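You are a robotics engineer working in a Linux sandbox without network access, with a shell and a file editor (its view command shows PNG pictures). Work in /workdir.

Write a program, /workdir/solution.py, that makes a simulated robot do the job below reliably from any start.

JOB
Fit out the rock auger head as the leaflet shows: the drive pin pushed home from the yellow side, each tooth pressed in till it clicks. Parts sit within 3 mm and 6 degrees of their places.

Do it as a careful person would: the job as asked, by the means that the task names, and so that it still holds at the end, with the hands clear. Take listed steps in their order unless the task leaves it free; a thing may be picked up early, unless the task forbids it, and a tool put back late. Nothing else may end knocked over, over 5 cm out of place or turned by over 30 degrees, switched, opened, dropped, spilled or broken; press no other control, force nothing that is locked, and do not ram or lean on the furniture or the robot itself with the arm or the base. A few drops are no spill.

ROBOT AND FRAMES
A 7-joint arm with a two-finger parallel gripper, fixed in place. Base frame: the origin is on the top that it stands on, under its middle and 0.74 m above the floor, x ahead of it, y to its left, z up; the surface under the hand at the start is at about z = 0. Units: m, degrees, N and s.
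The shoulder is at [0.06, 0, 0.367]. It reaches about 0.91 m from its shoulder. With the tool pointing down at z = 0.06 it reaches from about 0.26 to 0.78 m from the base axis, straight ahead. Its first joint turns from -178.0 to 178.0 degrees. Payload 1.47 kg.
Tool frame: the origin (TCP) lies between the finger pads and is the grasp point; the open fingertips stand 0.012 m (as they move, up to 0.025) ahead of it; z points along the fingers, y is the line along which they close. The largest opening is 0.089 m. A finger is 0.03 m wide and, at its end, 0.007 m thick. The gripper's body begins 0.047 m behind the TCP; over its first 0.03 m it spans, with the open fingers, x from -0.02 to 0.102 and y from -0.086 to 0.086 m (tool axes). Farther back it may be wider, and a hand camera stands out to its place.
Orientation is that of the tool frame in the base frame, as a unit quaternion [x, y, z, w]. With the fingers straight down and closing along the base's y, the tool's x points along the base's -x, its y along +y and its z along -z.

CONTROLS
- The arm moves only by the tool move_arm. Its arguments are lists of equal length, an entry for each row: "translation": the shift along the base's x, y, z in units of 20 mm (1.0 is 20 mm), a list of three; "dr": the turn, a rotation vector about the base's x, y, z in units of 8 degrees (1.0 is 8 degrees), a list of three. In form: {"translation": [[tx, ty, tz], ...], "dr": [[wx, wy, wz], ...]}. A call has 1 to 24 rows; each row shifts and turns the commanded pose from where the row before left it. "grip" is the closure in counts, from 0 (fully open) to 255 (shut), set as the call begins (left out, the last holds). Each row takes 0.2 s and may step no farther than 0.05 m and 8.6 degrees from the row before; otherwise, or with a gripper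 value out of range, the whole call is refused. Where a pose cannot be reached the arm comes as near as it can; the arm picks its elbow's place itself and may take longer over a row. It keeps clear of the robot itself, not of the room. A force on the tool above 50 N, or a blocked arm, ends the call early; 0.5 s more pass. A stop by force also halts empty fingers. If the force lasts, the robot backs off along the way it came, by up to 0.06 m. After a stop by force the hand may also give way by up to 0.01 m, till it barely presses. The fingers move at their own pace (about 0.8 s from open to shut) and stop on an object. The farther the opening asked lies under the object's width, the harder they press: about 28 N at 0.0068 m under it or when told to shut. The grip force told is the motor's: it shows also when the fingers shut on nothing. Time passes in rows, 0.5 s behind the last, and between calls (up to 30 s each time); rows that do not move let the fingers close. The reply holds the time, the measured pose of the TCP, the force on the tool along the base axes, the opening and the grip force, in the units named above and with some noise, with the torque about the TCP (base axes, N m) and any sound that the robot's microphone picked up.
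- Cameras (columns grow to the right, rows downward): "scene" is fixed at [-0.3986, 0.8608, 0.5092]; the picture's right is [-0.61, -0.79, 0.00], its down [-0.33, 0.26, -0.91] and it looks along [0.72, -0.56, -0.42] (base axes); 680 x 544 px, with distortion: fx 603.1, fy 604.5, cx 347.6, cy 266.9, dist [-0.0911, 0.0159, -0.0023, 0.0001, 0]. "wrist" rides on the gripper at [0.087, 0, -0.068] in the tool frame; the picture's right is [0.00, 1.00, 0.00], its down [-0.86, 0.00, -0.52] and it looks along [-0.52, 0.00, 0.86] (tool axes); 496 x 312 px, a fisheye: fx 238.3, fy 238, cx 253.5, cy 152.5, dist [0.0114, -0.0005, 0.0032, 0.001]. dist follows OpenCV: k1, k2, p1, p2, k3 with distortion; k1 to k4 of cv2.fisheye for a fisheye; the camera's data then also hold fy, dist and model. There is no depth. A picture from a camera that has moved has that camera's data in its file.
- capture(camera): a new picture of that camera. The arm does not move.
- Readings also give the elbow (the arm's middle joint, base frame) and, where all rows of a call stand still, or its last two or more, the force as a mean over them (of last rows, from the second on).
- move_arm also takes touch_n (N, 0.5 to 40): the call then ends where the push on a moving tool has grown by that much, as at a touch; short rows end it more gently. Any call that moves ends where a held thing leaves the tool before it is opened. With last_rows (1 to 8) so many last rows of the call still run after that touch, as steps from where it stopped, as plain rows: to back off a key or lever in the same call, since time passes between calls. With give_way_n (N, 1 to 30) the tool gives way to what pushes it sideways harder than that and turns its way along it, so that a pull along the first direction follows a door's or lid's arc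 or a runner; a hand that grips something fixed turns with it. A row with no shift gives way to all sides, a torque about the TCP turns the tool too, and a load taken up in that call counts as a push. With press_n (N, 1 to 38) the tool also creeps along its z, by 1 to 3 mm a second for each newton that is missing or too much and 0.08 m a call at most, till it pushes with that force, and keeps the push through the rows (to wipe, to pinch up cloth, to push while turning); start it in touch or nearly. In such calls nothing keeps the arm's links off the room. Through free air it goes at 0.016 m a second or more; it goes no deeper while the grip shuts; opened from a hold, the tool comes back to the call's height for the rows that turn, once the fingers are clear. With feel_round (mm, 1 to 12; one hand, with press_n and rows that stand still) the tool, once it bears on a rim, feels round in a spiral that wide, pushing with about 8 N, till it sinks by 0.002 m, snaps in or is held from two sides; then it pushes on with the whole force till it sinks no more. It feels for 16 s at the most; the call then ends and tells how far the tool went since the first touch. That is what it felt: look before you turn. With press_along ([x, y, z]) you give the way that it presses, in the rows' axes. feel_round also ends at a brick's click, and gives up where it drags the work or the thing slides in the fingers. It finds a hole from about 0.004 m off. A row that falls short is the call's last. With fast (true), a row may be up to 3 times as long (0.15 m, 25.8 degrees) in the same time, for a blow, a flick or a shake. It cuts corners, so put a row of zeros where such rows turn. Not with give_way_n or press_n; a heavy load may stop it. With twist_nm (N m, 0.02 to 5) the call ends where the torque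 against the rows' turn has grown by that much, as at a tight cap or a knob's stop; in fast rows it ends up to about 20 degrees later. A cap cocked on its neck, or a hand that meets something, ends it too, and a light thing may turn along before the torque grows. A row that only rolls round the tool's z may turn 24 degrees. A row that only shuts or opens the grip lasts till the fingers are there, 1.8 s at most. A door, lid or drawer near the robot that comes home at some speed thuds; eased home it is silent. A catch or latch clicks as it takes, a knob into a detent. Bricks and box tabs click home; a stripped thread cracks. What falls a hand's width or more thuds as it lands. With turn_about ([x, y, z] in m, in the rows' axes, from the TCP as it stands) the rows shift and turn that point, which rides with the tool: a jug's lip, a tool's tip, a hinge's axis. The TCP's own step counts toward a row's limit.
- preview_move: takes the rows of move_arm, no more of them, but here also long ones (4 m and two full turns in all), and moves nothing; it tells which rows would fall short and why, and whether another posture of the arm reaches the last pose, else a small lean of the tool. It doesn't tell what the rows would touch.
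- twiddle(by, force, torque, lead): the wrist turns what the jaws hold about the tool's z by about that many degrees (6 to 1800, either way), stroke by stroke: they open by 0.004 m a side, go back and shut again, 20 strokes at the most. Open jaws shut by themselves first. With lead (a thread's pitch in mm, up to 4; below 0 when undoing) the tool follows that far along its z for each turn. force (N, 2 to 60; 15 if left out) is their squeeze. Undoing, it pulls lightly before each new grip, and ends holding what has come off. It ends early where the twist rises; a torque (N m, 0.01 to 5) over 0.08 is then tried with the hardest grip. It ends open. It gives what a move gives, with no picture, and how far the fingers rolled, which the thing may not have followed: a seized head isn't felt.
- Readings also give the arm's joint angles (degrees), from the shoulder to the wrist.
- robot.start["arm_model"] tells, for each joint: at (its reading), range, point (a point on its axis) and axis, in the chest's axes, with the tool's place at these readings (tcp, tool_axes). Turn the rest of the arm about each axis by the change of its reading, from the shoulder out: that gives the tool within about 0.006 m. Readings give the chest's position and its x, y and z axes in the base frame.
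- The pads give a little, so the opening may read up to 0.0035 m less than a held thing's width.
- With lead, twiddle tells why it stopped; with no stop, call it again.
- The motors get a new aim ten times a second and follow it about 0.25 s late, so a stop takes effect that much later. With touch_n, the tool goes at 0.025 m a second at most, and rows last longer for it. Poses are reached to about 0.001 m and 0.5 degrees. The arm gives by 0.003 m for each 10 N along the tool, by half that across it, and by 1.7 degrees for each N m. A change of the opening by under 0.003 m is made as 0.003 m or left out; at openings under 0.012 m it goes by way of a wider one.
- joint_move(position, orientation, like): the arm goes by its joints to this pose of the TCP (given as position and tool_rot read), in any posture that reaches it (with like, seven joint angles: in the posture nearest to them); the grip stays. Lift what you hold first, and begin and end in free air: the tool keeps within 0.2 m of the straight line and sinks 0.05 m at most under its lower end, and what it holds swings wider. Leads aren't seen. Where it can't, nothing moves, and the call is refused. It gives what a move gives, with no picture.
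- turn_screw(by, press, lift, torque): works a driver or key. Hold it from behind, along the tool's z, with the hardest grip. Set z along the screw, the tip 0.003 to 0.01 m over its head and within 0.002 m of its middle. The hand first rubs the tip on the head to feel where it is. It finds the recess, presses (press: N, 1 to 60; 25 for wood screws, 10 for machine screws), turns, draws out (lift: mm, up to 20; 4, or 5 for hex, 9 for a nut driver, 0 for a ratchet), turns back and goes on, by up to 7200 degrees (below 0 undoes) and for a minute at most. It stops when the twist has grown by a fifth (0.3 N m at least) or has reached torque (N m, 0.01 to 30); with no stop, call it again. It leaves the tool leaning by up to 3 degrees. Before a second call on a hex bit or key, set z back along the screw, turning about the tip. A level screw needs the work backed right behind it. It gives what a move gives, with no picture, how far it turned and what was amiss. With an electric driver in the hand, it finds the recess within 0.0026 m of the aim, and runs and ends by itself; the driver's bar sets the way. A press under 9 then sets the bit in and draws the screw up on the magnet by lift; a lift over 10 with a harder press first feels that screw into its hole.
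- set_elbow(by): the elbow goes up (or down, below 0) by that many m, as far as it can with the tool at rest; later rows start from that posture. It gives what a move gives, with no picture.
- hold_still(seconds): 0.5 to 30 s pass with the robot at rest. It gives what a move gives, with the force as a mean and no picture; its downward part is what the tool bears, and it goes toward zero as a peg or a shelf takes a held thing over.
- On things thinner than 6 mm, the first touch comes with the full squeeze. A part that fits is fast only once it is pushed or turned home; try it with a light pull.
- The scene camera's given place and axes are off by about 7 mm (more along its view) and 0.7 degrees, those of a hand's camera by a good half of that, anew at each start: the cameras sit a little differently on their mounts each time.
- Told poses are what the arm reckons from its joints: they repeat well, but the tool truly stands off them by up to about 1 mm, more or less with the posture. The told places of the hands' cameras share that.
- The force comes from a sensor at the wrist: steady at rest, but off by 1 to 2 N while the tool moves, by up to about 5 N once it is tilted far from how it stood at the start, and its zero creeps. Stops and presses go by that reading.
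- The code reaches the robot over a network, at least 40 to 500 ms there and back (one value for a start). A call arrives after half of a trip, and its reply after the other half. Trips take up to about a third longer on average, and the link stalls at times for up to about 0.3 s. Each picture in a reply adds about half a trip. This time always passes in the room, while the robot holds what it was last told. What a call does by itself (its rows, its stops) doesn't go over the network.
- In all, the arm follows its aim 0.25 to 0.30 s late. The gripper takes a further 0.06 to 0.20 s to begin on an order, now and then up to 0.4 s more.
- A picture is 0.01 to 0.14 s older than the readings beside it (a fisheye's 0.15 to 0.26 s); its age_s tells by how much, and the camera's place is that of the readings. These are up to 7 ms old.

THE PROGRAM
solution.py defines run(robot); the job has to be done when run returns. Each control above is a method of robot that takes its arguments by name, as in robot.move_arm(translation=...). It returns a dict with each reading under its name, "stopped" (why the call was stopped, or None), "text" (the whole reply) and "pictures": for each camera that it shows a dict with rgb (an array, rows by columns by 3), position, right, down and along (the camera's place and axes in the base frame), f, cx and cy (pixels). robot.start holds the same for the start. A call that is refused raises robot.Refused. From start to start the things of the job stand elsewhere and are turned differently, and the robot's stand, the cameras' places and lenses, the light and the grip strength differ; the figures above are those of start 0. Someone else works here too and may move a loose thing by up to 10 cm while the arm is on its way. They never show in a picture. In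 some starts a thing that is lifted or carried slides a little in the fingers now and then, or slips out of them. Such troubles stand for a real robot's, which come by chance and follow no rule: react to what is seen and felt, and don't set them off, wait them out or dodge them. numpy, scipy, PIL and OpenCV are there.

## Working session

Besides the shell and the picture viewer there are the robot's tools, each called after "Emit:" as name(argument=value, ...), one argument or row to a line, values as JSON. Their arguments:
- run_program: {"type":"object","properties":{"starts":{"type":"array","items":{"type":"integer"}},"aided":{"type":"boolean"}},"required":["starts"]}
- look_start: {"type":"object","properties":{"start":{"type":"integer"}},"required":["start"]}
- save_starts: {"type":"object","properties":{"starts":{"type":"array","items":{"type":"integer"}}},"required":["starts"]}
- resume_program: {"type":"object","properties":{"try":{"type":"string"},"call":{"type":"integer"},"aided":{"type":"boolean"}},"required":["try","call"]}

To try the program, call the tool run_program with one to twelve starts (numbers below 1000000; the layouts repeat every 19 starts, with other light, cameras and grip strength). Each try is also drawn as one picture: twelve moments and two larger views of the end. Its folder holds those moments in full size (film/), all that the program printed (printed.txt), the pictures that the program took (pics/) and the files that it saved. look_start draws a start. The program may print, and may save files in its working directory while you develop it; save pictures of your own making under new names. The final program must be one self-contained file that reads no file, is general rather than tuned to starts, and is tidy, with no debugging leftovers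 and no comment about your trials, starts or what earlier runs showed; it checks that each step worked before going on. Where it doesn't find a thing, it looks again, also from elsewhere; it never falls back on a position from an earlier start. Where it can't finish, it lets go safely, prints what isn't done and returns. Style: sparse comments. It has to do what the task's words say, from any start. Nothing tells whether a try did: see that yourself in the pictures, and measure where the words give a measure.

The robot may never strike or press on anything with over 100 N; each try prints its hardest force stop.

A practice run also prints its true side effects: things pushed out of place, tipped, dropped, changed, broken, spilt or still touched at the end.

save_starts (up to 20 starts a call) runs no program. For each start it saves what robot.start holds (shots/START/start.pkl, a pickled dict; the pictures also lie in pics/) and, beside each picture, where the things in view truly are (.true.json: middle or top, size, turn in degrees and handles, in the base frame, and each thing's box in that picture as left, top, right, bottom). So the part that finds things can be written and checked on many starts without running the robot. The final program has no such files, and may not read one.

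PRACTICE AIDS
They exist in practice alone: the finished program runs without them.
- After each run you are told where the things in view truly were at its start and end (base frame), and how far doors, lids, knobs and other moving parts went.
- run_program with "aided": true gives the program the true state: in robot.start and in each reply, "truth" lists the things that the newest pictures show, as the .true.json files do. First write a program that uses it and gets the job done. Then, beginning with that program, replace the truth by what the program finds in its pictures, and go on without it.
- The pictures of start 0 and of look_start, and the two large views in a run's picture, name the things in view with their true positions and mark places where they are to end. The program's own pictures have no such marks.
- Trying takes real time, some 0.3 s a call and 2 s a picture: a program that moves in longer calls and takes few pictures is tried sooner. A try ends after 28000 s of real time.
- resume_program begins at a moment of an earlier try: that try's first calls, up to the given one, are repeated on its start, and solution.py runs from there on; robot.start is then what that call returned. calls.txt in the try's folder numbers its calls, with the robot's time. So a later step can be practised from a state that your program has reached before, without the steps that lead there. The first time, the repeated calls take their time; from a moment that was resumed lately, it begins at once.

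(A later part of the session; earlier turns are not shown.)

View /workdir/runs/009_start15/film.png

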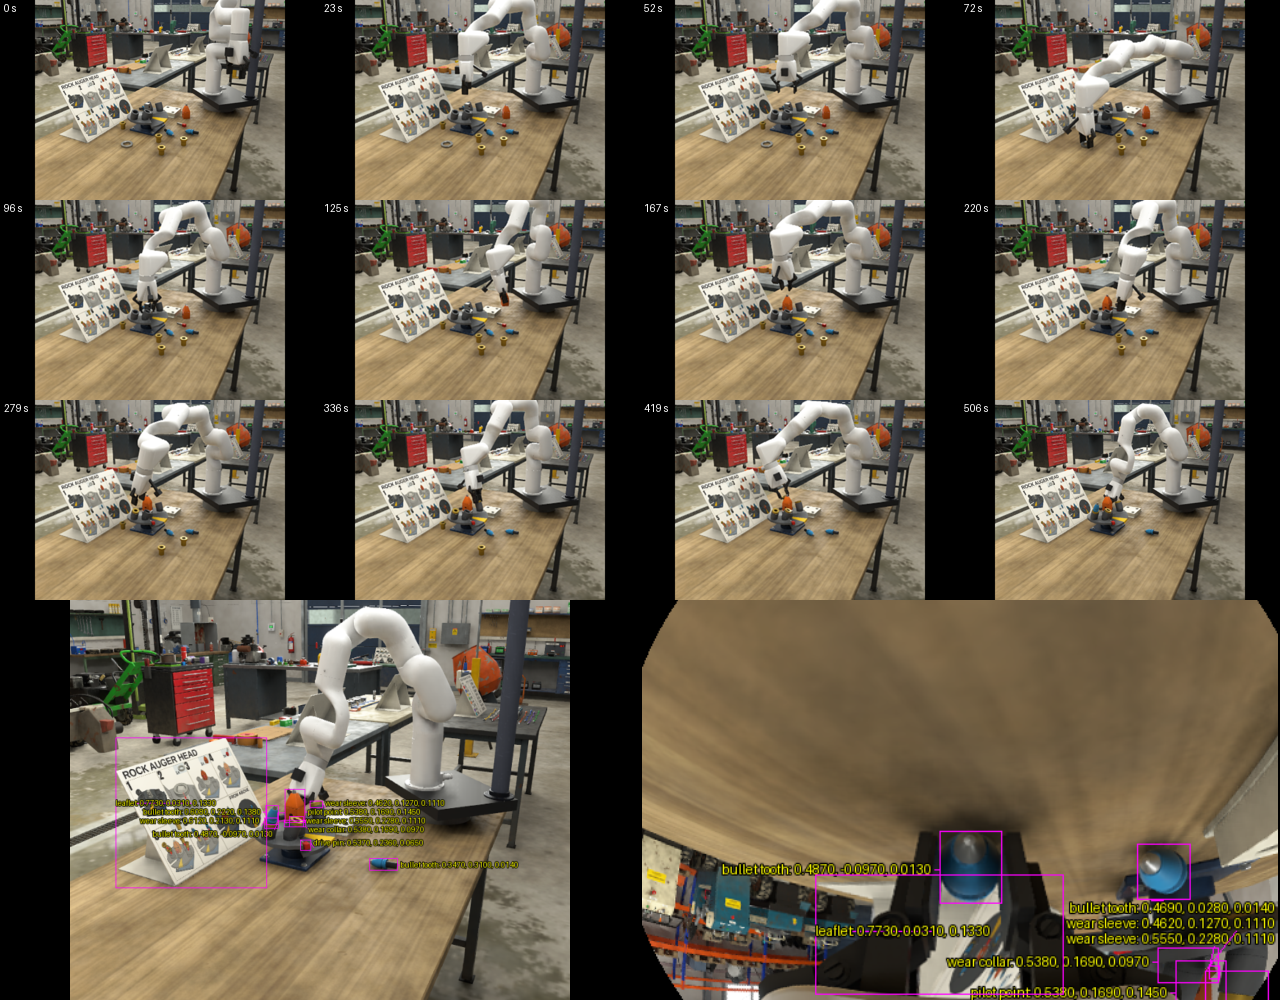

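```bash
cd /workdir; ls; ls src dev; wc -l src/*; cat dev/build.sh; sed -n 150,400p runs/009_start15/log.txt | cut -c1-260
```

```text
dev
pics
runs
shots
solution.py
src
start0
tmp
dev:
base0.py
build.sh
data.py
fit.py
fix.pkl
fx.pkl
geo.py
head1.py
head2.py
heads.pkl
hook.py
parts.pkl
run_survey.py
run_x1.py
sol.py
t_ba.py
t_close.py
t_close2.py
t_dbg.py
t_err.py
t_fix.py
t_head.py
t_parts.py
t_plan.py
t_plan2.py
t_why.py
topv.py
x_head1.npy
x_head2.npy

src:
p1_geometry.py
p2_shapes.py
p3_arm.py
p4_vision.py
p5_finding.py
p6_scene.py
p7_plan.py
p8_job.py
  171 src/p1_geometry.py
   39 src/p2_shapes.py
  279 src/p3_arm.py
  323 src/p4_vision.py
  129 src/p5_finding.py
  136 src/p6_scene.py
  192 src/p7_plan.py
   53 src/p8_job.py
 1322 total
#!/bin/bash
cd /workdir/src; cat p?_*.py > ../dev/sol.py
 236.4 shot 25
 236.4    fit sleeve [-0.88  0.39  0.  ] [ 0.  0. -0.] 0.78 56
 236.4    fit sleeve [ 0.23 -0.17  0.  ] [0. 0. 0.] 1.00 50
 236.4    fit sleeve [-0.4  -0.15  0.  ] [0. 0. 0.] 0.81 69
 236.4    fit tooth [-1.11  0.87  0.  ] [ 0.    0.   -2.25] 0.88 63
 236.4    fit tooth [ 0.77  0.03 -0.  ] [0.   0.   2.09] 0.77 51
 236.4    fit sleeve [-2.14  0.14  0.  ] [0. 0. 0.] 1.00 17
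 245.8 shot 26
 245.8    fit sleeve [ 0.29 -0.21  0.  ] [0. 0. 0.] 0.75 64
 245.8    fit sleeve [-0.99 -1.79  0.  ] [0. 0. 0.] 0.61 17
 251.6 shot 27
 251.6    fit sleeve [ 0.36 -0.06  0.95] [ 0.06 -1.92  0.  ] 0.90 62
 251.6 width 0.0339 27.4 [ 0.1  0.6 -1. ]
 259.8 width 0.0339 [ 0.1  0.4 -0.5] [ 20.6  36.5  13.1  91.9 -34.1  61.3 -81.5]
 259.8 shot 28
 259.8    fit sleeve [-0.6   0.35 -0.23] [-0.05  0.91 -0.  ] 0.88 61
 259.8    fit head [ 0.32 -0.36 -0.68] [0. 0. 0.] 0.94 185
 265.5 mouth pos [-0.06 -0.33 31.84] rot [ 0.2 -0.2 -0.1] F [ 0.56 -0.58 -0.44] w 33.9
 267.8 in False pos [ 0.49 -0.19 26.08] rot [ 0.2 -0.2 -0.1] F [ 0.51 -0.21 -0.42] w 33.9 stopped in row 6: the force on the tool changed by as much as was asked; the commanded pose now lies on the row's line, as far along as the tool got
 270.4 press pos [ 0.91 -0.13  1.05] rot [ 0.09 -0.23 -0.12] F [2.13 1.25 2.76] w 33.9 | time_s: 270.4
position: [0.6082, 0.2252, 0.1446]
tool_rot: [0.402, 0.897, -0.13, 0.127]
ft_force: [-2.8, 1.2, 2.1]
mean force: [-2.07, 0.46, 0.36]
torque: [-0.04, 0.06, -0.04]
grip_width: 0.0339
gripper_force: 27.3
joint angles: [19.1, 39.8, 12.3, 92.9, -34.8, 56.7, -81.2]
elbow: [0.2712, 0.0851, 0.5591]
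joints allow a turn about the tool's z of: [310.0, -100.0]
chest position: [-0.0001, -0.0, 0.3669]
chest axes: [[1.0, 0.0, 0.0], [0.0, 1.0, 0.0], [0.0, 0.0, 1.0]]
 270.4 shot 29
 270.4    fit sleeve [-0.24 -0.08 -0.03] [-0.03  0.19 -0.  ] 0.83 40
 270.4 seen pos [ 0.74 -0.03  1.08] rot [ 0.03 -0.42 -0.12] F [2.13 1.25 2.76] w 33.9
 272.9 open pos [ 0.06 -0.74 -0.53] rot [ 0.03 -0.42 -0.12] F [ 0.21 -0.34  0.36] w 42.9
 275.5 shot 30
 275.5    fit sleeve [-0.09  0.31 -0.38] [-0.09  0.31  0.  ] 0.82 51
 275.5 == sleeve 0.0 0.12184696791468319 0.00011459665254114654 0.0
 284.4 shot 31
 284.4    fit sleeve [ 0.34 -0.08  0.  ] [0. 0. 0.] 0.93 69
 284.4    fit tooth [-0.18  0.74  0.  ] [-0.    0.   -1.47] 0.94 91
 293.8 shot 32
 293.8    fit sleeve [ 0.73 -0.24  0.  ] [0. 0. 0.] 0.83 72
 293.8    fit tooth [-1.29 -0.7   0.  ] [-0.   -0.   -0.85] 0.71 15
 293.8    fit tooth [-1.29 -0.7   0.  ] [-0.   -0.   -0.85] 0.71 15
 293.8    fit tooth [-1.29 -0.7   0.  ] [-0.   -0.   -0.85] 0.71 15
 293.8    fit tooth [-1.29 -0.7   0.  ] [-0.   -0.   -0.85] 0.71 15
 293.8    fit tooth [-1.2  -1.93 -0.  ] [ 0.    0.   -0.68] 0.67 16
 293.8    fit tooth [-1.2  -1.93 -0.  ] [ 0.    0.   -0.68] 0.67 16
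 301.4 shot 33
 301.4    fit sleeve [-0.73  0.32  0.3 ] [ 0.3  -1.92  0.  ] 0.92 66
 301.4 width 0.0339 27.9 [ 0.2  0.6 -0.7]
 307.3 width 0.0339 [-0.2  0.3 -0.8] [ 12.6  10.   -7.7 131.   29.5  50.   31.6]
 307.3 shot 34
 307.3    fit sleeve [ 0.1  -0.77 -0.76] [ 0.01 -0.87  0.  ] 0.69 51
 307.3    fit head [ 0.19 -0.33 -0.01] [0. 0. 0.] 0.87 167
 312.8 mouth pos [-0.23  0.03 32.11] rot [ 0.33 -0.22  0.06] F [-0.22  0.23 -0.95] w 33.9
 315.0 in False pos [-0.25  0.24 27.38] rot [ 0.28 -0.15 -0.05] F [-0.96 -0.2   0.15] w 33.9 stopped in row 6: the force on the tool changed by as much as was asked; the commanded pose now lies on the row's line, as far along as the tool got
 317.6 press pos [ 0.37  0.13 20.84] rot [ 0.28 -0.15 -0.05] F [-0.72  1.44 -1.26] w 33.9 | time_s: 317.6
position: [0.4695, 0.1086, 0.1631]
tool_rot: [0.9, -0.403, -0.117, -0.122]
ft_force: [0.9, 1.6, -0.9]
mean force: [-3.88, -1.63, 9.93]
torque: [-0.02, -0.03, -0.02]
grip_width: 0.0339
gripper_force: 28.1
joint angles: [14.0, 11.0, -6.6, 133.7, 30.1, 43.8, 32.2]
elbow: [0.1652, 0.02, 0.6449]
joints allow a turn about the tool's z of: [150.0, -210.0]
chest position: [-0.0001, -0.0, 0.3669]
chest axes: [[1.0, 0.0, 0.0], [0.0, 1.0, 0.0], [0.0, 0.0, 1.0]]
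 336.3 feel pos [1.04 0.28 0.04] rot [0.37 0.01 1.86] F [1.15 0.56 5.53] w 33.6 | time_s: 336.3
position: [0.4669, 0.1151, 0.1435]
tool_rot: [0.906, -0.388, -0.115, -0.126]
ft_force: [1.7, -2.7, 4.7]
mean force: [0.72, -2.24, 6.02]
torque: [-0.09, 0.04, 0.02]
grip_width: 0.0336
gripper_force: 28.3
joint angles: [13.7, 13.4, -4.9, 134.4, 32.4, 40.6, 28.9]
elbow: [0.1771, 0.0241, 0.6401]
joints allow a turn about the tool's z of: [150.0, -210.0]
the tool went since the first touch: [-0.0007, 0.0002, -0.0015]
chest position: [-0.0001, -0.0, 0.3669]
chest axes: [[1.0, 0.0, 0.0001], [0.0, 1.0, 0.0], [-0.0001, 0.0, 1.0]]
 336.3 shot 35
 336.3    fit sleeve [-0.16 -0.01 -0.18] [-0.02  0.48 -0.  ] 0.78 39
 336.3 seen pos [1.03 0.28 0.21] rot [ 0.52 -0.45  1.86] F [1.15 0.56 5.53] w 33.6
 339.4 open pos [1.07 0.11 0.2 ] rot [ 0.44 -0.53  1.84] F [-0.36  0.28 -0.25] w 43.2
 342.0 shot 36
 342.0    fit sleeve [0.16 0.34 0.55] [-0.24  0.36  0.  ] 0.80 51
 342.0 == sleeve 0.0 0.12184696791468373 0.00011459665254114654 0.0
 350.6 shot 37
 350.6    fit sleeve [0.02 1.03 0.  ] [0. 0. 0.] 0.96 70
 359.9 shot 38
 359.9    fit sleeve [ 1.01 -0.19  0.  ] [0. 0. 0.] 0.77 67
 365.6 shot 39
 365.6    fit sleeve [-0.64  0.41  0.35] [ 0.07 -1.32  0.  ] 0.84 65
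 365.6 width 0.0336 28.2 [ 0.   0.5 -0.9]
 370.0 width 0.0336 [ 0.4  0.3 -0.6] [ 36.5  17.9  -5.1 123.5 -33.9  32.   27.5]
 370.0 shot 40
 370.0    fit sleeve [-0.26 -0.05  0.57] [0.17 0.21 0.  ] 0.90 69
 370.0    fit head [ 0.4  -0.17  0.55] [0. 0. 0.] 0.66 98
 375.6 mouth pos [ 0.01 -0.07 32.22] rot [-0.27 -0.09  0.08] F [-0.05  0.62 -0.47] w 33.6
 380.6 in False pos [0.38 0.4  0.67] rot [-0.27 -0.23  0.1 ] F [ 2.24 -0.77 -0.57] w 33.6 stopped in row 20: the force on the tool changed by as much as was asked; the commanded pose now lies on the row's line, as far along as the tool got
 383.2 press pos [ 0.78  0.48 -0.31] rot [-0.26 -0.2   0.07] F [-1.1  -5.08 10.99] w 33.6 | time_s: 383.2
position: [0.545, 0.2355, 0.1437]
tool_rot: [0.941, 0.274, 0.149, 0.135]
ft_force: [-3.8, -3.2, 11.1]
mean force: [-3.79, -2.85, 10.57]
torque: [-0.09, 0.15, -0.06]
grip_width: 0.0336
gripper_force: 28.0
joint angles: [36.9, 24.1, -7.8, 122.5, -39.4, 25.5, 32.3]
elbow: [0.198, 0.0951, 0.6128]
joints allow a turn about the tool's z of: [210.0, -220.0]
chest position: [-0.0002, -0.0, 0.3669]
chest axes: [[1.0, 0.0, 0.0002], [0.0, 1.0, 0.0001], [-0.0002, -0.0001, 1.0]]
 383.2 shot 41
 383.2    fit sleeve [-0.3  -0.07 -0.31] [-0.01 -0.02 -0.  ] 0.75 40
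 383.2 seen pos [ 0.46  0.44 -0.01] rot [-0.28 -0.19  0.07] F [-1.1  -5.08 10.99] w 33.6
 386.3 open pos [ 0.24  0.39 -0.08] rot [-0.27 -0.11  0.22] F [0.27 0.24 0.63] w 43.2
 388.9 shot 42
 388.9    fit sleeve [-0.46  0.77 -0.39] [-0.11  0.03  0.  ] 0.78 50
 388.9 == sleeve 0.08777003665566933 0.12184696791468373 0.00011459665254114654 0.0
 396.3 shot 43
 396.3    fit sleeve [0.81 0.19 0.  ] [0. 0. 0.] 0.81 58
 405.6 shot 44
 405.6    fit sleeve [ 0.49 -0.57  0.  ] [0. 0. 0.] 0.70 59
 411.2 shot 45
 411.2    fit sleeve [-0.76 -1.22  0.04] [ 0.08 -1.54 -0.  ] 0.80 55
 411.2 width 0.0336 27.6 [ 0.1  0.4 -0.8]
 416.4 width 0.0336 [ 0.1  0.5 -0.6] [ 19.   29.7 -15.  101.1  20.4  70.6  81.9]
 416.4 shot 46
 416.4    fit sleeve [-0.21 -0.48  0.02] [-0.35  1.11 -0.  ] 0.79 56
 416.4    fit head [ 0.08 -0.39  0.18] [0. 0. 0.] 0.74 98
 422.0 mouth pos [ 0.92  0.13 32.11] rot [-0.06 -0.18  0.  ] F [ 0.11  0.35 -0.73] w 33.6
 427.2 in False pos [ 0.13 -0.21  0.45] rot [ 0.33  0.4  -0.36] F [0.38 0.41 0.77] w 33.6 stopped in row 21: the force on the tool changed by as much as was asked; the commanded pose now lies on the row's line, as far along as the tool got
 429.8 press pos [0.35 0.25 0.38] rot [ 0.49  0.37 -0.34] F [-0.9  -4.15 10.88] w 33.6 | time_s: 429.8
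position: [0.5309, 0.105, 0.1441]
tool_rot: [0.705, -0.683, -0.184, 0.049]
ft_force: [-0.4, -2.0, 11.5]
mean force: [-0.05, -1.61, 10.18]
torque: [-0.09, 0.16, 0.03]
grip_width: 0.0336
gripper_force: 28.1
joint angles: [19.6, 31.0, -14.1, 106.1, 22.1, 64.1, 81.1]
elbow: [0.2478, 0.053, 0.5919]
joints allow a turn about the tool's z of: [110.0, -310.0]
chest position: [-0.0002, -0.0, 0.3669]
chest axes: [[1.0, 0.0, 0.0002], [0.0, 1.0, 0.0], [-0.0002, 0.0, 1.0]]
 429.8 shot 47
 429.8    fit sleeve [-0.09 -0.12  0.26] [-0.03  0.6   0.  ] 0.78 40
 429.8 seen pos [0.47 0.34 0.12] rot [ 0.36 -0.21 -0.34] F [-0.9  -4.15 10.88] w 33.6
 432.6 open pos [0.31 0.1  0.16] rot [ 0.2  -0.18 -0.36] F [-0.3  0.2  0.2] w 43.2
 435.2 shot 48
 435.2    fit sleeve [-0.18  0.7  -0.51] [-0.11  0.    0.  ] 0.92 57
 435.2 == tooth 0.7316237763296513 0.13317571493154476 45.00000000011462 -0.7071067811865476
 445.0 shot 49
 445.0    fit tooth [0.38 0.21 0.  ] [-0.    0.    1.66] 0.94 77
 445.0    fit tooth [-0.16 -0.48  0.  ] [ 0.    0.   -0.12] 0.86 87
 454.3 shot 50
 454.3    fit tooth [ 0.17 -0.41  0.  ] [ 0.    0.   -0.17] 0.82 87
 459.9 shot 51
 459.9    fit tooth [-0.21 -0.34  0.34] [ 0.09 -0.51 -0.09] 0.69 63
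 459.9 width 0.0264 27.8 [ 0.4  0.  -1.2]
 466.3 width 0.0264 [-0.6  0.4 -1.6] [13.4 33.4  2.2 93.6 25.5 58.5 68.9]
 466.3 shot 52
 466.3    fit tooth [-0.06  0.17 -0.39] [-0.18  0.19  0.17] 0.67 62
 466.3    fit head [0.03 0.19 0.09] [0. 0. 0.] 0.71 122
 471.9 mouth pos [ 0.1  -0.21 30.2 ] rot [-0.09  0.06  0.1 ] F [ 1.04 -0.32 -1.2 ] w 25.9
 476.5 in False pos [-0.56 -0.34  2.09] rot [ 0.19 -0.04 -0.21] F [1.05 0.59 0.64] w 25.9 stopped in row 19: the force on the tool changed by as much as was asked; the commanded pose now lies on the row's line, as far along as the tool got
 479.1 press pos [ 0.87 -0.   -5.19] rot [ 0.07 -0.88  0.74] F [-4.18 17.95 31.42] w 27.2 | time_s: 479.1
position: [0.6125, 0.2138, 0.1595]
tool_rot: [0.815, -0.542, -0.17, -0.113]
ft_force: [-19.6, 0.6, 30.7]
mean force: [-14.76, 0.61, 23.57]
torque: [-0.01, 0.57, 0.14]
grip_width: 0.0272
gripper_force: 28.4
joint angles: [11.5, 38.1, 2.6, 93.2, 26.5, 55.7, 64.5]
elbow: [0.2771, 0.047, 0.5651]
joints allow a turn about the tool's z of: [120.0, -280.0]
chest position: [-0.0003, -0.0001, 0.3669]
chest axes: [[1.0, 0.0, 0.0007], [0.0, 1.0, 0.0002], [-0.0007, -0.0002, 1.0]]
heard: snap
 479.1 shot 53
 479.1    fit tooth [-0.02  0.13 -0.04] [-0.    0.01  0.  ] 0.04 2
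 479.1 seen pos [ 0.84  0.13 -5.14] rot [ 0.07 -0.86  0.74] F [-4.18 17.95 31.42] w 27.2
 482.3 open pos [ 0.74  0.23 -5.28] rot [ 0.06 -0.69  0.81] F [0.74 0.02 0.19] w 34.4
 484.9 shot 54
 484.9    fit tooth [-0.66  0.27  1.27] [-0.24 -0.24 -0.  ] 0.79 53
 484.9 == tooth 0.4933199154608331 0.563526904274386 60.00000000006615 0.8660254037844386
 493.3 shot 55
 493.3    fit tooth [ 0.12 -1.61  0.  ] [-0.    0.    0.17] 0.79 65
 493.3    fit tooth [-1.22 -1.33  0.  ] [-0.    0.   -2.16] 0.98 81
 502.6 shot 56
 502.6    fit tooth [-1.52 -0.22  0.  ] [ 0.  -0.   1.6] 0.38 21
 502.6    fit tooth [-0.8  -0.21  0.  ] [0.   0.   0.36] 0.34 21
 502.6    fit tooth [1.25 0.66 0.  ] [ 0.    0.   -1.63] 0.21 13
```

```bash
cd /workdir; cat src/p1_geometry.py src/p2_shapes.py
```

```text
"""Fits out the rock auger head: collar, pilot point, drive pin, four sleeves, four teeth."""
import itertools

import cv2
import numpy as np
from scipy.spatial.transform import Rotation

MM = 1e-3
EX, EY, EZ = np.eye(3)
DOWN = np.diag([-1.0, 1.0, -1.0])


class Trouble(Exception):
    """A step did not work out."""


# ---------------------------------------------------------------- geometry

def unit(v):
    v = np.asarray(v, float)
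    return v / (np.linalg.norm(v, axis=-1, keepdims=True) + 1e-12)


def spin(vector):
    return Rotation.from_rotvec(vector, degrees=True).as_matrix()


def spin_of(R):
    return Rotation.from_matrix(R).as_rotvec(degrees=True)


def angle(a, b):
    return np.degrees(np.arccos(np.clip(np.dot(unit(a), unit(b)), -1, 1)))


def swing(a, b):
    """The least rotation that takes direction a to b."""
    return spin(unit(np.cross(a, b)) * angle(a, b))


def pose(p=(0, 0, 0), R=None):
    T = np.eye(4)
    T[:3, 3] = p
    if R is not None:
        T[:3, :3] = R
    return T


def turned(axis, degrees):
    return pose(R=spin(np.asarray(axis, float) * degrees))


def shifted(T, by):
    T = T.copy()
    T[..., :3, 3] += by
    return T


def inv(T):
    return np.linalg.inv(T)


def apply(T, P):
    return P @ np.swapaxes(T[..., :3, :3], -1, -2) + (T[..., None, :3, 3] if T.ndim > 2 else T[:3, 3])


def apart(A, B):
    return np.linalg.norm(A[:3, 3] - B[:3, 3]), np.linalg.norm(spin_of(A[:3, :3] @ B[:3, :3].T))


def between(A, B, share):
    turn = spin_of(B[:3, :3] @ A[:3, :3].T)
    return pose(A[:3, 3] + share * (B[:3, 3] - A[:3, 3]), spin(turn * share) @ A[:3, :3])


class Loft:
    """A convex piece between two level outlines, round (size: radius) or rectangular (half sides), in mm."""

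    def __init__(self, colour, z0, z1, size0, size1=None, at=None):
        self.colour, self.round = colour, np.isscalar(size0)
        self.at = np.eye(4) if at is None else at
        self.z = np.array([z0, z1]) * MM
        self.size = np.array([size0, size0 if size1 is None else size1], float) * MM
        t = np.arange(16) * np.pi / 8
        outline = np.c_[np.cos(t), np.sin(t)] * 1.01 if self.round else np.array([[1, -1], [1, 1], [-1, 1], [-1, -1]])
        low, high = (apply(self.at, np.c_[outline * s, np.full(len(outline), z)]) for s, z in zip(self.size, self.z))
        sides = unit(np.cross(np.roll(low, -1, 0) - low, high - low))
        self.normals = np.vstack([sides, -self.at[:3, 2], self.at[:3, 2]])
        self.offsets = np.sum(self.normals * np.vstack([low, low[0], high[0]]), 1)
        self.rings = np.array([low, high])
        self.corners = np.vstack([low, high])
        self.middle = self.corners.mean(0)
        self.radius = np.linalg.norm(self.corners - self.middle, axis=1).max()

    def distance(self, P):
        return (self.normals @ P.T - self.offsets[:, None]).max(0)

    def hit(self, origin, rays):
        """How far each ray goes till it meets the piece."""
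        slope = self.normals @ rays.T
        t = (self.offsets - self.normals @ origin)[:, None] / np.where(np.abs(slope) < 1e-9, 1e-9, slope)
        enter, leave = np.where(slope < 0, t, -np.inf).max(0), np.where(slope >= 0, t, np.inf).min(0)
        return np.where((enter < leave) & (enter > 0), enter, np.inf)

    def skin(self, step):
        def across(a, b):
            return np.linspace(a, b, int(np.ceil(np.linalg.norm(b - a, axis=-1).max() / step)) + 1)

        low, high = self.rings
        ring = np.concatenate([across(self.rings[:, i - 1], self.rings[:, i])[1:] for i in range(len(low))])
        points = [across(ring[:, 0], ring[:, 1]).reshape(-1, 3)]
        for end in (low, high):
            grid = across(end.mean(0) + 0 * end, end) if self.round else across(across(end[0], end[1]), across(end[3], end[2]))
            points.append(grid[1:-1].reshape(-1, 3))
        return np.vstack(points)


def box(colour, x, y, z, at=None):
    middle = pose([np.mean(x) * MM, np.mean(y) * MM, 0])
    return Loft(colour, z[0], z[1], (np.ptp(x) / 2, np.ptp(y) / 2), at=middle if at is None else at @ middle)


class Shape:
    """Lofts, the holes that show in them (middle, axis, radius in mm) and the skin used against collisions."""

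    def __init__(self, lofts, holes=(), step=None):
        self.lofts = lofts
        self.holes = [(np.array(c, float) * MM, unit(a), r * MM) for c, a, r in holes]
        self.corners = np.vstack([piece.corners for piece in lofts])
        self.middle = (self.corners.min(0) + self.corners.max(0)) / 2
        self.radius = np.linalg.norm(self.corners - self.middle, axis=1).max()
        self.points = np.vstack([piece.skin(step * MM) for piece in lofts]) if step else None


class Body:
    """A shape at a pose."""

    def __init__(self, kind, T, shape=None):
        self.kind, self.T, self.shape = kind, T, shape or SHAPES[kind]

    @property
    def middle(self):
        return apply(self.T, self.shape.middle)

    @property
    def axis(self):
        return self.T[:3, 2]

    def distance(self, P, far):
        """Distance of points from the body, capped at far."""
        out = np.full(len(P), far)
        near = np.flatnonzero(np.sum((P - self.middle) ** 2, 1) < (self.shape.radius + far) ** 2)
        local = apply(inv(self.T), P[near])
        for piece in self.shape.lofts if len(near) else ():
            i = np.flatnonzero(np.sum((local - piece.middle) ** 2, 1) < (piece.radius + far) ** 2)
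            if len(i):
                out[near[i]] = np.minimum(out[near[i]], piece.distance(local[i]))
        return out

    def hits(self, origin, rays):
        """Distance along each ray to each loft."""
        origin, rays = apply(inv(self.T), origin), rays @ self.T[:3, :3]
        out = np.full((len(self.shape.lofts), len(rays)), np.inf)
        for k, piece in enumerate(self.shape.lofts):
            to = piece.middle - origin
            i = np.flatnonzero(to @ to - (rays @ to) ** 2 < piece.radius ** 2)
            if len(i):
                out[k, i] = piece.hit(origin, rays[i])
        return out


# ---------------------------------------------------------------- the things (mm; a part's z points out of its seat)

def pocket(side, top, heading):
    return turned(EZ, side) @ pose(np.array(top) * MM) @ turned(EZ, heading) @ turned(EY, 22)


def flight(side, bearing):
    at = turned(EZ, side + bearing) @ pose(min(62 + 0.205 * bearing, 73) * MM * EZ) @ turned(EY, 90)
    half = 7.5 if bearing < 50 else 5.5
    return Loft('grey', 26, 106.5, (half, 7.5), (half, 29), at)


# The head's x points to its yellow side.
POCKETS = [pocket(side, top, heading) for side in (0, 180)
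           for top, heading in (((31.1, -52.9, 119.5), 17.3), ((-19.8, -84.7, 119.5), -23.0))]
WEDGE = np.array([[30, -5.3, 65.3], [106.2, -18.9, 65.0], [106.2, 18.9, 69.1], [30, 5.3, 68.3]]) * MM
LEAFLET_LEAN = turned(EY, -30)

SHAPES = {
    'collar': Shape([Loft('steel', 0, 10, 28)], [((0, 0, 10), EZ, 18)], step=6),
    'pilot': Shape([Loft('orange', 0, 41, (18.8, 18.8)), Loft('orange', 41, 75, (18.8, 18.8), (6.3, 6.3)),
                    Loft('carbide', 75, 86, 5.8, 1.5)],
                   [((19, 0, 22), EX, 5.5), ((-19, 0, 22), -EX, 5.5)], step=7),
    'pin': Shape([Loft('steel', 0.5, 42, 4.5), Loft('red', 42.2, 61.8, (7.7, 7.7))], step=6),
    'sleeve': Shape([Loft('brass', 0, 28, 11.5), Loft('brass', 28, 37, 17)], [((0, 0, 37), EZ, 8.2)], step=6),
    'tooth': Shape([Loft('dark', 0, 26, 7.5), Loft('blue', 26, 32, 14), Loft('blue', 32, 36, 10.5),
                    Loft('blue', 36, 48, 12.5), Loft('blue', 48, 66, 12.5, 6), Loft('carbide', 66, 74, 5, 1.5)], step=6),
    'head': Shape([box('navy', (-70, 70), (-70, 70), (0, 14)), Loft('grey', 0, 90, 28), Loft('grey', 90, 140, (12, 12))]
                  + [Loft('grey', -48, 0, 18.9, at=T) for T in POCKETS]
                  + [flight(side, bearing) for side in (0, 180) for bearing in range(-35, 130, 30)]),
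    'block': Shape([Loft('white', 0, 25, (51, 51)), Loft('tab', 0, 4, (51, 67))],
                   [((x, y, 25), EZ, 8.2) for x in (-31, 31) for y in (-31, 31)]),
    'leaflet': Shape([box('white', (-3, 0), (-210, 210), (0, 305), LEAFLET_LEAN),
                      box('foot', (-193, -2), (-210, 210), (0, 3))]),
    'stand': Shape([box('black', (-135, 137), (-129, 216), (68, 100)),
                    Loft('grey', 0, 70, 95, at=pose([0.04, 0, 0])), Loft('black', 100, 1200, 28, at=pose([-0.095, 0.172, 0]))]),
    'column': Shape([Loft('white', 100, 300, 62, at=pose([0.06, 0, 0])), Loft('white', 290, 430, 85, at=pose([0.06, 0, 0]))]),
}
```

```bash
cd /workdir; cat src/p3_arm.py
```

```text
# ---------------------------------------------------------------- the arm

FULL_OPENING = 0.0888
FIXED = [Body('stand', np.eye(4)), Body('column', np.eye(4))]


def crank(opening):
    return np.arccos((35.47 - (FULL_OPENING - opening) / MM / 2) / 55)


def tip_reach(opening):
    """How far the fingertips stand ahead of the TCP."""
    return (55 * np.sin(crank(opening)) - 29.6) * MM


def bar(a, b, half):
    along = unit(np.subtract(b, a))
    return Loft('black', 0, np.linalg.norm(np.subtract(b, a)), half, at=pose(np.array(a) * MM, swing(EZ, along)))


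class Hand:
    """The gripper at one opening: its shape, and skin points with the margin that each needs."""
    made = {}

    @classmethod
    def at(cls, opening):
        key = round(opening / MM)
        if key not in cls.made:
            cls.made[key] = cls(key * MM)
        return cls.made[key]

    def __init__(self, opening):
        w, e, a = opening / MM / 2, tip_reach(opening) / MM, crank(opening) - np.radians(31.5)
        knee = (35 + 49 * np.cos(a), -91 + 49 * np.sin(a))
        fingers, links = [], []
        for s in (-1, 1):
            fingers += [box('black', (-15, 15), (s * w, s * (w + 7)), (e - 38, e)),
                        box('black', (-9, 9), (s * (w + 7), s * (w + 13.5)), (e - 40, e - 10))]
            joints = [(0, s * (w + 10), e - 46), (0, s * (w + 26), e - 61), (0, s * knee[0], knee[1]), (0, s * 35, -91)]
            links += [box('black', (-16, 16), (s * (w + 2), s * (w + 17)), (e - 70, e - 38))]
            links += [bar(p, q, (8, 7)) for p, q in zip(joints, joints[1:])]
        body = [Loft('white', -85, -47, (32, 56), (21, 54)), Loft('white', -150, -85, (39, 48), (34, 56)),
                Loft('white', -245, -150, 48), box('black', (-58, -30), (-21, 21), (-122, -80)),
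                box('black', (74, 108), (-17, 17), (-102, -65)), bar((35, 0, -126), (90, 0, -85), (6, 8))]
        self.shape = Shape(fingers + links)
        groups = [(fingers, 4.5, 0), (links, 9, 2), (body, 14, 5)]
        skins = [np.vstack([piece.skin(step * MM) for piece in pieces]) for pieces, step, _ in groups]
        self.points = np.vstack(skins)
        self.margins = np.concatenate([np.full(len(p), group[2] * MM) for p, group in zip(skins, groups)])
        self.corners = np.vstack([piece.corners for piece in fingers + links + body])


def clearance(Ts, points, bodies, margins=0.0, far=0.02, table=True):
    """For each pose, the least room between the points and the bodies."""
    P = apply(Ts, points)
    flat = P.reshape(-1, 3)
    room = np.minimum(flat[:, 2], far) if table else np.full(len(flat), far)
    low, high = flat.min(0), flat.max(0)
    for body in bodies:
        if np.linalg.norm(np.clip(body.middle, low, high) - body.middle) < body.shape.radius + far:
            room = np.minimum(room, body.distance(flat, far))
    return (room.reshape(P.shape[:2]) - margins).min(1)


def hand_room(Ts, opening, bodies, far=0.02, table=True):
    hand = Hand.at(opening)
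    return clearance(Ts, hand.points, bodies, hand.margins, far, table)


class Kinematics:
    def __init__(self, start):
        model, chest = start['arm_model'], np.array(start['chest position'])
        self.at, self.limits = np.array(model['at']), np.array(model['range'])
        self.points, self.axes = np.array(model['point']) + chest, unit(model['axis'])
        self.tool = pose(model['tcp'] + chest, Rotation.from_matrix(np.array(model['tool_axes']).T).as_matrix())
        self.cross = [np.cross(np.eye(3), a) for a in self.axes]

    def chain(self, Q):
        """Tool poses, joint points and joint axes for rows of joint angles."""
        turn = np.radians(Q - self.at)
        R, t = np.tile(np.eye(3), (len(Q), 1, 1)), np.zeros((len(Q), 3))
        points, axes = np.zeros((2, len(Q), 7, 3))
        for j, K in enumerate(self.cross):
            points[:, j], axes[:, j] = R @ self.points[j] + t, R @ self.axes[j]
            R = R @ (np.eye(3) + np.sin(turn[:, j, None, None]) * K + (1 - np.cos(turn[:, j, None, None])) * (K @ K))
            t = points[:, j] - R @ self.points[j]
        T = np.tile(np.eye(4), (len(Q), 1, 1))
        T[:, :3, :3], T[:, :3, 3] = R, t
        return T @ self.tool, points, axes

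    def seed(self, Ts, elbow):
        wrist = Ts[:, :3, 3] - 0.247 * Ts[:, :3, 2] - self.points[1]
        azimuth = np.degrees(np.arctan2(wrist[:, 1], wrist[:, 0]))
        out = np.clip(np.hypot(wrist[:, 0], wrist[:, 1]), 0.25, 0.7)
        Q = np.zeros((len(Ts), 7)) + [0, 0, elbow, 0, 0, 50, 0]
        Q[:, 1], Q[:, 3] = 150 * (out - 0.36), 140 - 200 * (out - 0.3)
        Q[:, 0] = azimuth - 0.85 * elbow
        local = np.swapaxes(self.chain(Q)[0][:, :3, :3], 1, 2) @ Ts[:, :3, :3]
        Q[:, 6] = np.degrees(np.arctan2(local[:, 1, 0] - local[:, 0, 1], local[:, 0, 0] + local[:, 1, 1]))
        return Q

    def solve(self, Ts, Q, rounds=20):
        """Joint angles for tool poses, with the third joint kept as it is in Q."""
        Q, free = Q.copy(), [0, 1, 3, 4, 5, 6]
        miss, live = np.zeros(len(Q)), np.arange(len(Q))
        for _ in range(rounds):
            T, points, axes = self.chain(Q[live])
            turn = Rotation.from_matrix(Ts[live, :3, :3] @ np.swapaxes(T[:, :3, :3], 1, 2)).as_rotvec()
            error = np.c_[Ts[live, :3, 3] - T[:, :3, 3], 0.25 * turn]
            miss[live] = np.linalg.norm(error, axis=1)
            J = np.concatenate([np.cross(axes, T[:, None, :3, 3] - points), 0.25 * axes], 2)[:, free]
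            step = np.degrees(np.linalg.solve(J @ np.swapaxes(J, 1, 2) + 1e-4 * np.eye(6), J @ error[..., None]))[..., 0]
            Q[np.ix_(live, free)] += step / np.maximum(1, np.abs(step).max(1, keepdims=True) / 20)
            Q[:, 3] = np.maximum(Q[:, 3], 26)
            live = live[miss[live] > 1e-4]
            if not len(live):
                break
        return Q, miss < 5e-4

    def strain(self, Q):
        """0 for an easy posture, more near limits, the stretched arm, the straight wrist or the stand; inf beyond."""
        gap = np.minimum(Q - self.limits[:, 0], self.limits[:, 1] - Q)
        _, points, axes = self.chain(Q)
        spheres = [(points[:, 3], 0.075), (points[:, 4], 0.06), (points[:, 6], 0.05)]
        spheres += [(points[:, 4] - t * axes[:, 4], 0.05) for t in (0.08, 0.16, 0.24, 0.32)]
        room = np.min([FIXED[0].distance(p, 0.2) - r for p, r in spheres]
                      + [FIXED[1].distance(p, 0.2) - r for p, r in spheres[1:4]], 0)
        slack = np.c_[(gap[:, [0, 1, 2, 4, 5, 6]].min(1) - 8) / 25, (gap[:, 3] - 5) / 12, (Q[:, 3] - 31) / 18,
                      (np.abs(Q[:, 5]) - 6) / 22, (room - 0.005) / 0.04]
        return np.where(slack.min(1) > 0, np.sum((1 - np.minimum(slack, 1)) ** 2, 1) + 0.3 * (Q[:, 5] < 0), np.inf)

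    def link_room(self, Q, bodies):
        _, points, axes = self.chain(Q)
        spheres = [(points[:, 4], 0.075), (points[:, 6], 0.06)]
        spheres += [(points[:, 4] - t * axes[:, 4], 0.055) for t in (0.08, 0.16, 0.24)]
        return np.min([np.minimum(b.distance(p, 0.12), p[:, 2]) - r for p, r in spheres for b in bodies or FIXED[:1]], 0)

    def reach(self, chains, bodies=()):
        """Postures along chains of poses (n, k, 4, 4) and the strain of each chain."""
        best, cost = np.zeros(chains.shape[:2] + (7,)), np.full(len(chains), np.inf)
        for elbow in (0, 35, -35):
            i = np.flatnonzero(cost > 0.4)
            if not len(i):
                break
            Q, path, total = self.seed(chains[i, 0], elbow), [], np.full(len(i), 0.2 * (elbow != 0))
            worst = np.zeros(len(i))
            for k in range(chains.shape[1]):
                last, ok, live = Q, np.zeros(len(i), bool), np.isfinite(total + worst)
                Q = Q.copy()
                if live.any():
                    Q[live], ok[live] = self.solve(chains[i[live], k], Q[live], 12 if k else 24)
                if k:
                    total += np.maximum(np.abs(Q - last).max(1) - 35, 0) / 25
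                if ok.any():
                    worst[ok] = np.maximum(worst[ok], self.strain(Q[ok]))
                    ok[ok] = self.link_room(Q[ok], bodies) > 0
                total[~ok] = np.inf
                path.append(Q)
            better = total + worst < cost[i]
            best[i[better]], cost[i[better]] = np.stack(path, 1)[better], (total + worst)[better]
        return best, cost


class Arm:
    """Moves of the tool. Every move starts from the measured pose."""

    def __init__(self, robot):
        self.robot, self.kin = robot, Kinematics(robot.start)
        self.sounds = []
        self.note(robot.start)

    def note(self, reply):
        self.reply = reply
        self.T = pose(reply['position'], Rotation.from_quat(reply['tool_rot']).as_matrix())
        self.q, self.opening = np.array(reply['joint angles']), reply['grip_width']
        self.force = np.array(reply['ft_force'])
        return reply

    def rows(self, poses):
        poses = [self.T] + list(poses)
        return {'translation': [((b[:3, 3] - a[:3, 3]) / 0.02).tolist() for a, b in zip(poses, poses[1:])],
                'dr': [(spin_of(b[:3, :3] @ a[:3, :3].T) / 8).tolist() for a, b in zip(poses, poses[1:])]}

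    def allows(self, poses):
        try:
            return 'fall short' not in self.robot.preview_move(**self.rows(poses))['text']
        except self.robot.Refused:
            return False

    def follow(self, poses, step=0.04, **options):
        """Runs through the poses, easing in and out."""
        poses = [self.T] + list(poses)
        spans = [max(d / step, a / 7.5, 1e-6) for d, a in map(apart, poses, poses[1:])]
        marks = np.r_[0, np.cumsum(spans)]
        pace = np.r_[0.5, np.ones(int(marks[-1])), 0.6, 0.25]
        dense = []
        for s in np.cumsum(pace) / pace.sum() * marks[-1]:
            k = min(np.searchsorted(marks, s, 'right') - 1, len(spans) - 1)
            dense.append(between(poses[k], poses[k + 1], (s - marks[k]) / spans[k]))
        dense.append(dense[-1])
        while dense:
            chunk, dense = dense[:22], dense[22:]
            reply = self.note(self.robot.move_arm(**self.rows(chunk + chunk[-1:]), **options))
            shift, turn = apart(self.T, chunk[-1])
            if reply['stopped'] or shift > 0.008 or turn > 4:
                return False
            if dense and max(np.divide(apart(self.T, dense[0]), (0.049, 8.4))) > 1:
                dense.insert(0, between(self.T, dense[0], 0.5))
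        return True

    def go(self, T, step=0.03, exact=False):
        if not self.follow([T], step):
            raise Trouble('a move was cut short: %s' % (self.reply['stopped'] or 'out of reach'))
        shift, turn = apart(self.T, T)
        if exact and (shift > 0.00025 or turn > 0.25):
            self.note(self.robot.move_arm(**self.rows([T, T])))

    def grip(self, opening):
        counts = int(np.clip(round(255 * (1 - opening / FULL_OPENING)), 0, 255))
        self.note(self.robot.move_arm(**self.rows([self.T] * 2), grip=counts))

    def rest(self, seconds=0.5):
        self.note(self.robot.hold_still(seconds=seconds))

    def route(self, goal, bodies, load):
        """A path in joint space on which hand, load and arm stay clear."""
        def raised(q, height):
            T = self.kin.chain(q[None])[0]
            flat = T[0, :2, 3] - self.kin.points[1, :2]
            T[0, :2, 3] += unit(flat) * (np.clip(np.linalg.norm(flat), 0.32, 0.6) - np.linalg.norm(flat))
            T[0, 2, 3] = max(T[0, 2, 3], height)
            return self.kin.solve(T, q[None])[0][0]

        def room(Q):
            Ts = self.kin.chain(Q)[0]
            free = np.minimum(hand_room(Ts, self.opening, bodies + FIXED, 0.04), self.kin.link_room(Q, bodies) + 0.02)
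            return free if load is None else np.minimum(free, clearance(Ts, load, bodies + FIXED, far=0.04))

        ends = room(np.array([self.q, goal]))
        ways = [[]]
        for height in (0.16, 0.24, 0.32, 0.4):
            a, b = raised(self.q, height), raised(goal, height)
            ways += [[raised((self.q + goal) / 2, height)], [a, b]]
        best = (-0.012, None)
        for way in ways:
            stops = [self.q] + way + [goal]
            Q = np.vstack([np.linspace(a, b, int(max(np.abs(b - a) / [2, 2, 2, 2.5, 5, 4, 8])) + 2)[1:]
                           for a, b in zip(stops, stops[1:])])
            P = self.kin.chain(Q)[0][:, :3, 3]
            want = np.min([np.full(len(P), 0.025)] + [end - 0.001 + 0.2 * np.linalg.norm(P - p, axis=1)
                                                      for end, p in zip(ends, (self.T[:3, 3], P[-1]))], 0)
            free = room(Q)
            lack = (free - want).min() if free.min() > min(ends.min() - 0.001, 0.004) else -1
            if lack >= 0:
                return Q
            if lack > best[0]:
                best = (lack, Q)
        if best[1] is None:
            raise Trouble('no clear way')
        return best[1]

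    def set_posture(self, q, T):
        try:
            self.note(self.robot.joint_move(position=T[:3, 3].tolist(), like=q.tolist(),
                                            orientation=Rotation.from_matrix(T[:3, :3]).as_quat().tolist()))
        except self.robot.Refused:
            return False
        return not self.reply['stopped']

    def travel(self, q, T, bodies, load=None):
        """Goes round everything to the pose T, in the posture q."""
        poses = list(self.kin.chain(self.route(q, bodies, load))[0][:-1]) + [T]
        if self.allows(poses[::-(len(poses) // 20 + 1)][::-1]) and self.follow(poses):
            if np.abs(self.q - q).max() > 25:
                self.set_posture(q, T)
            return
        raise Trouble('the arm cannot go that way')
```

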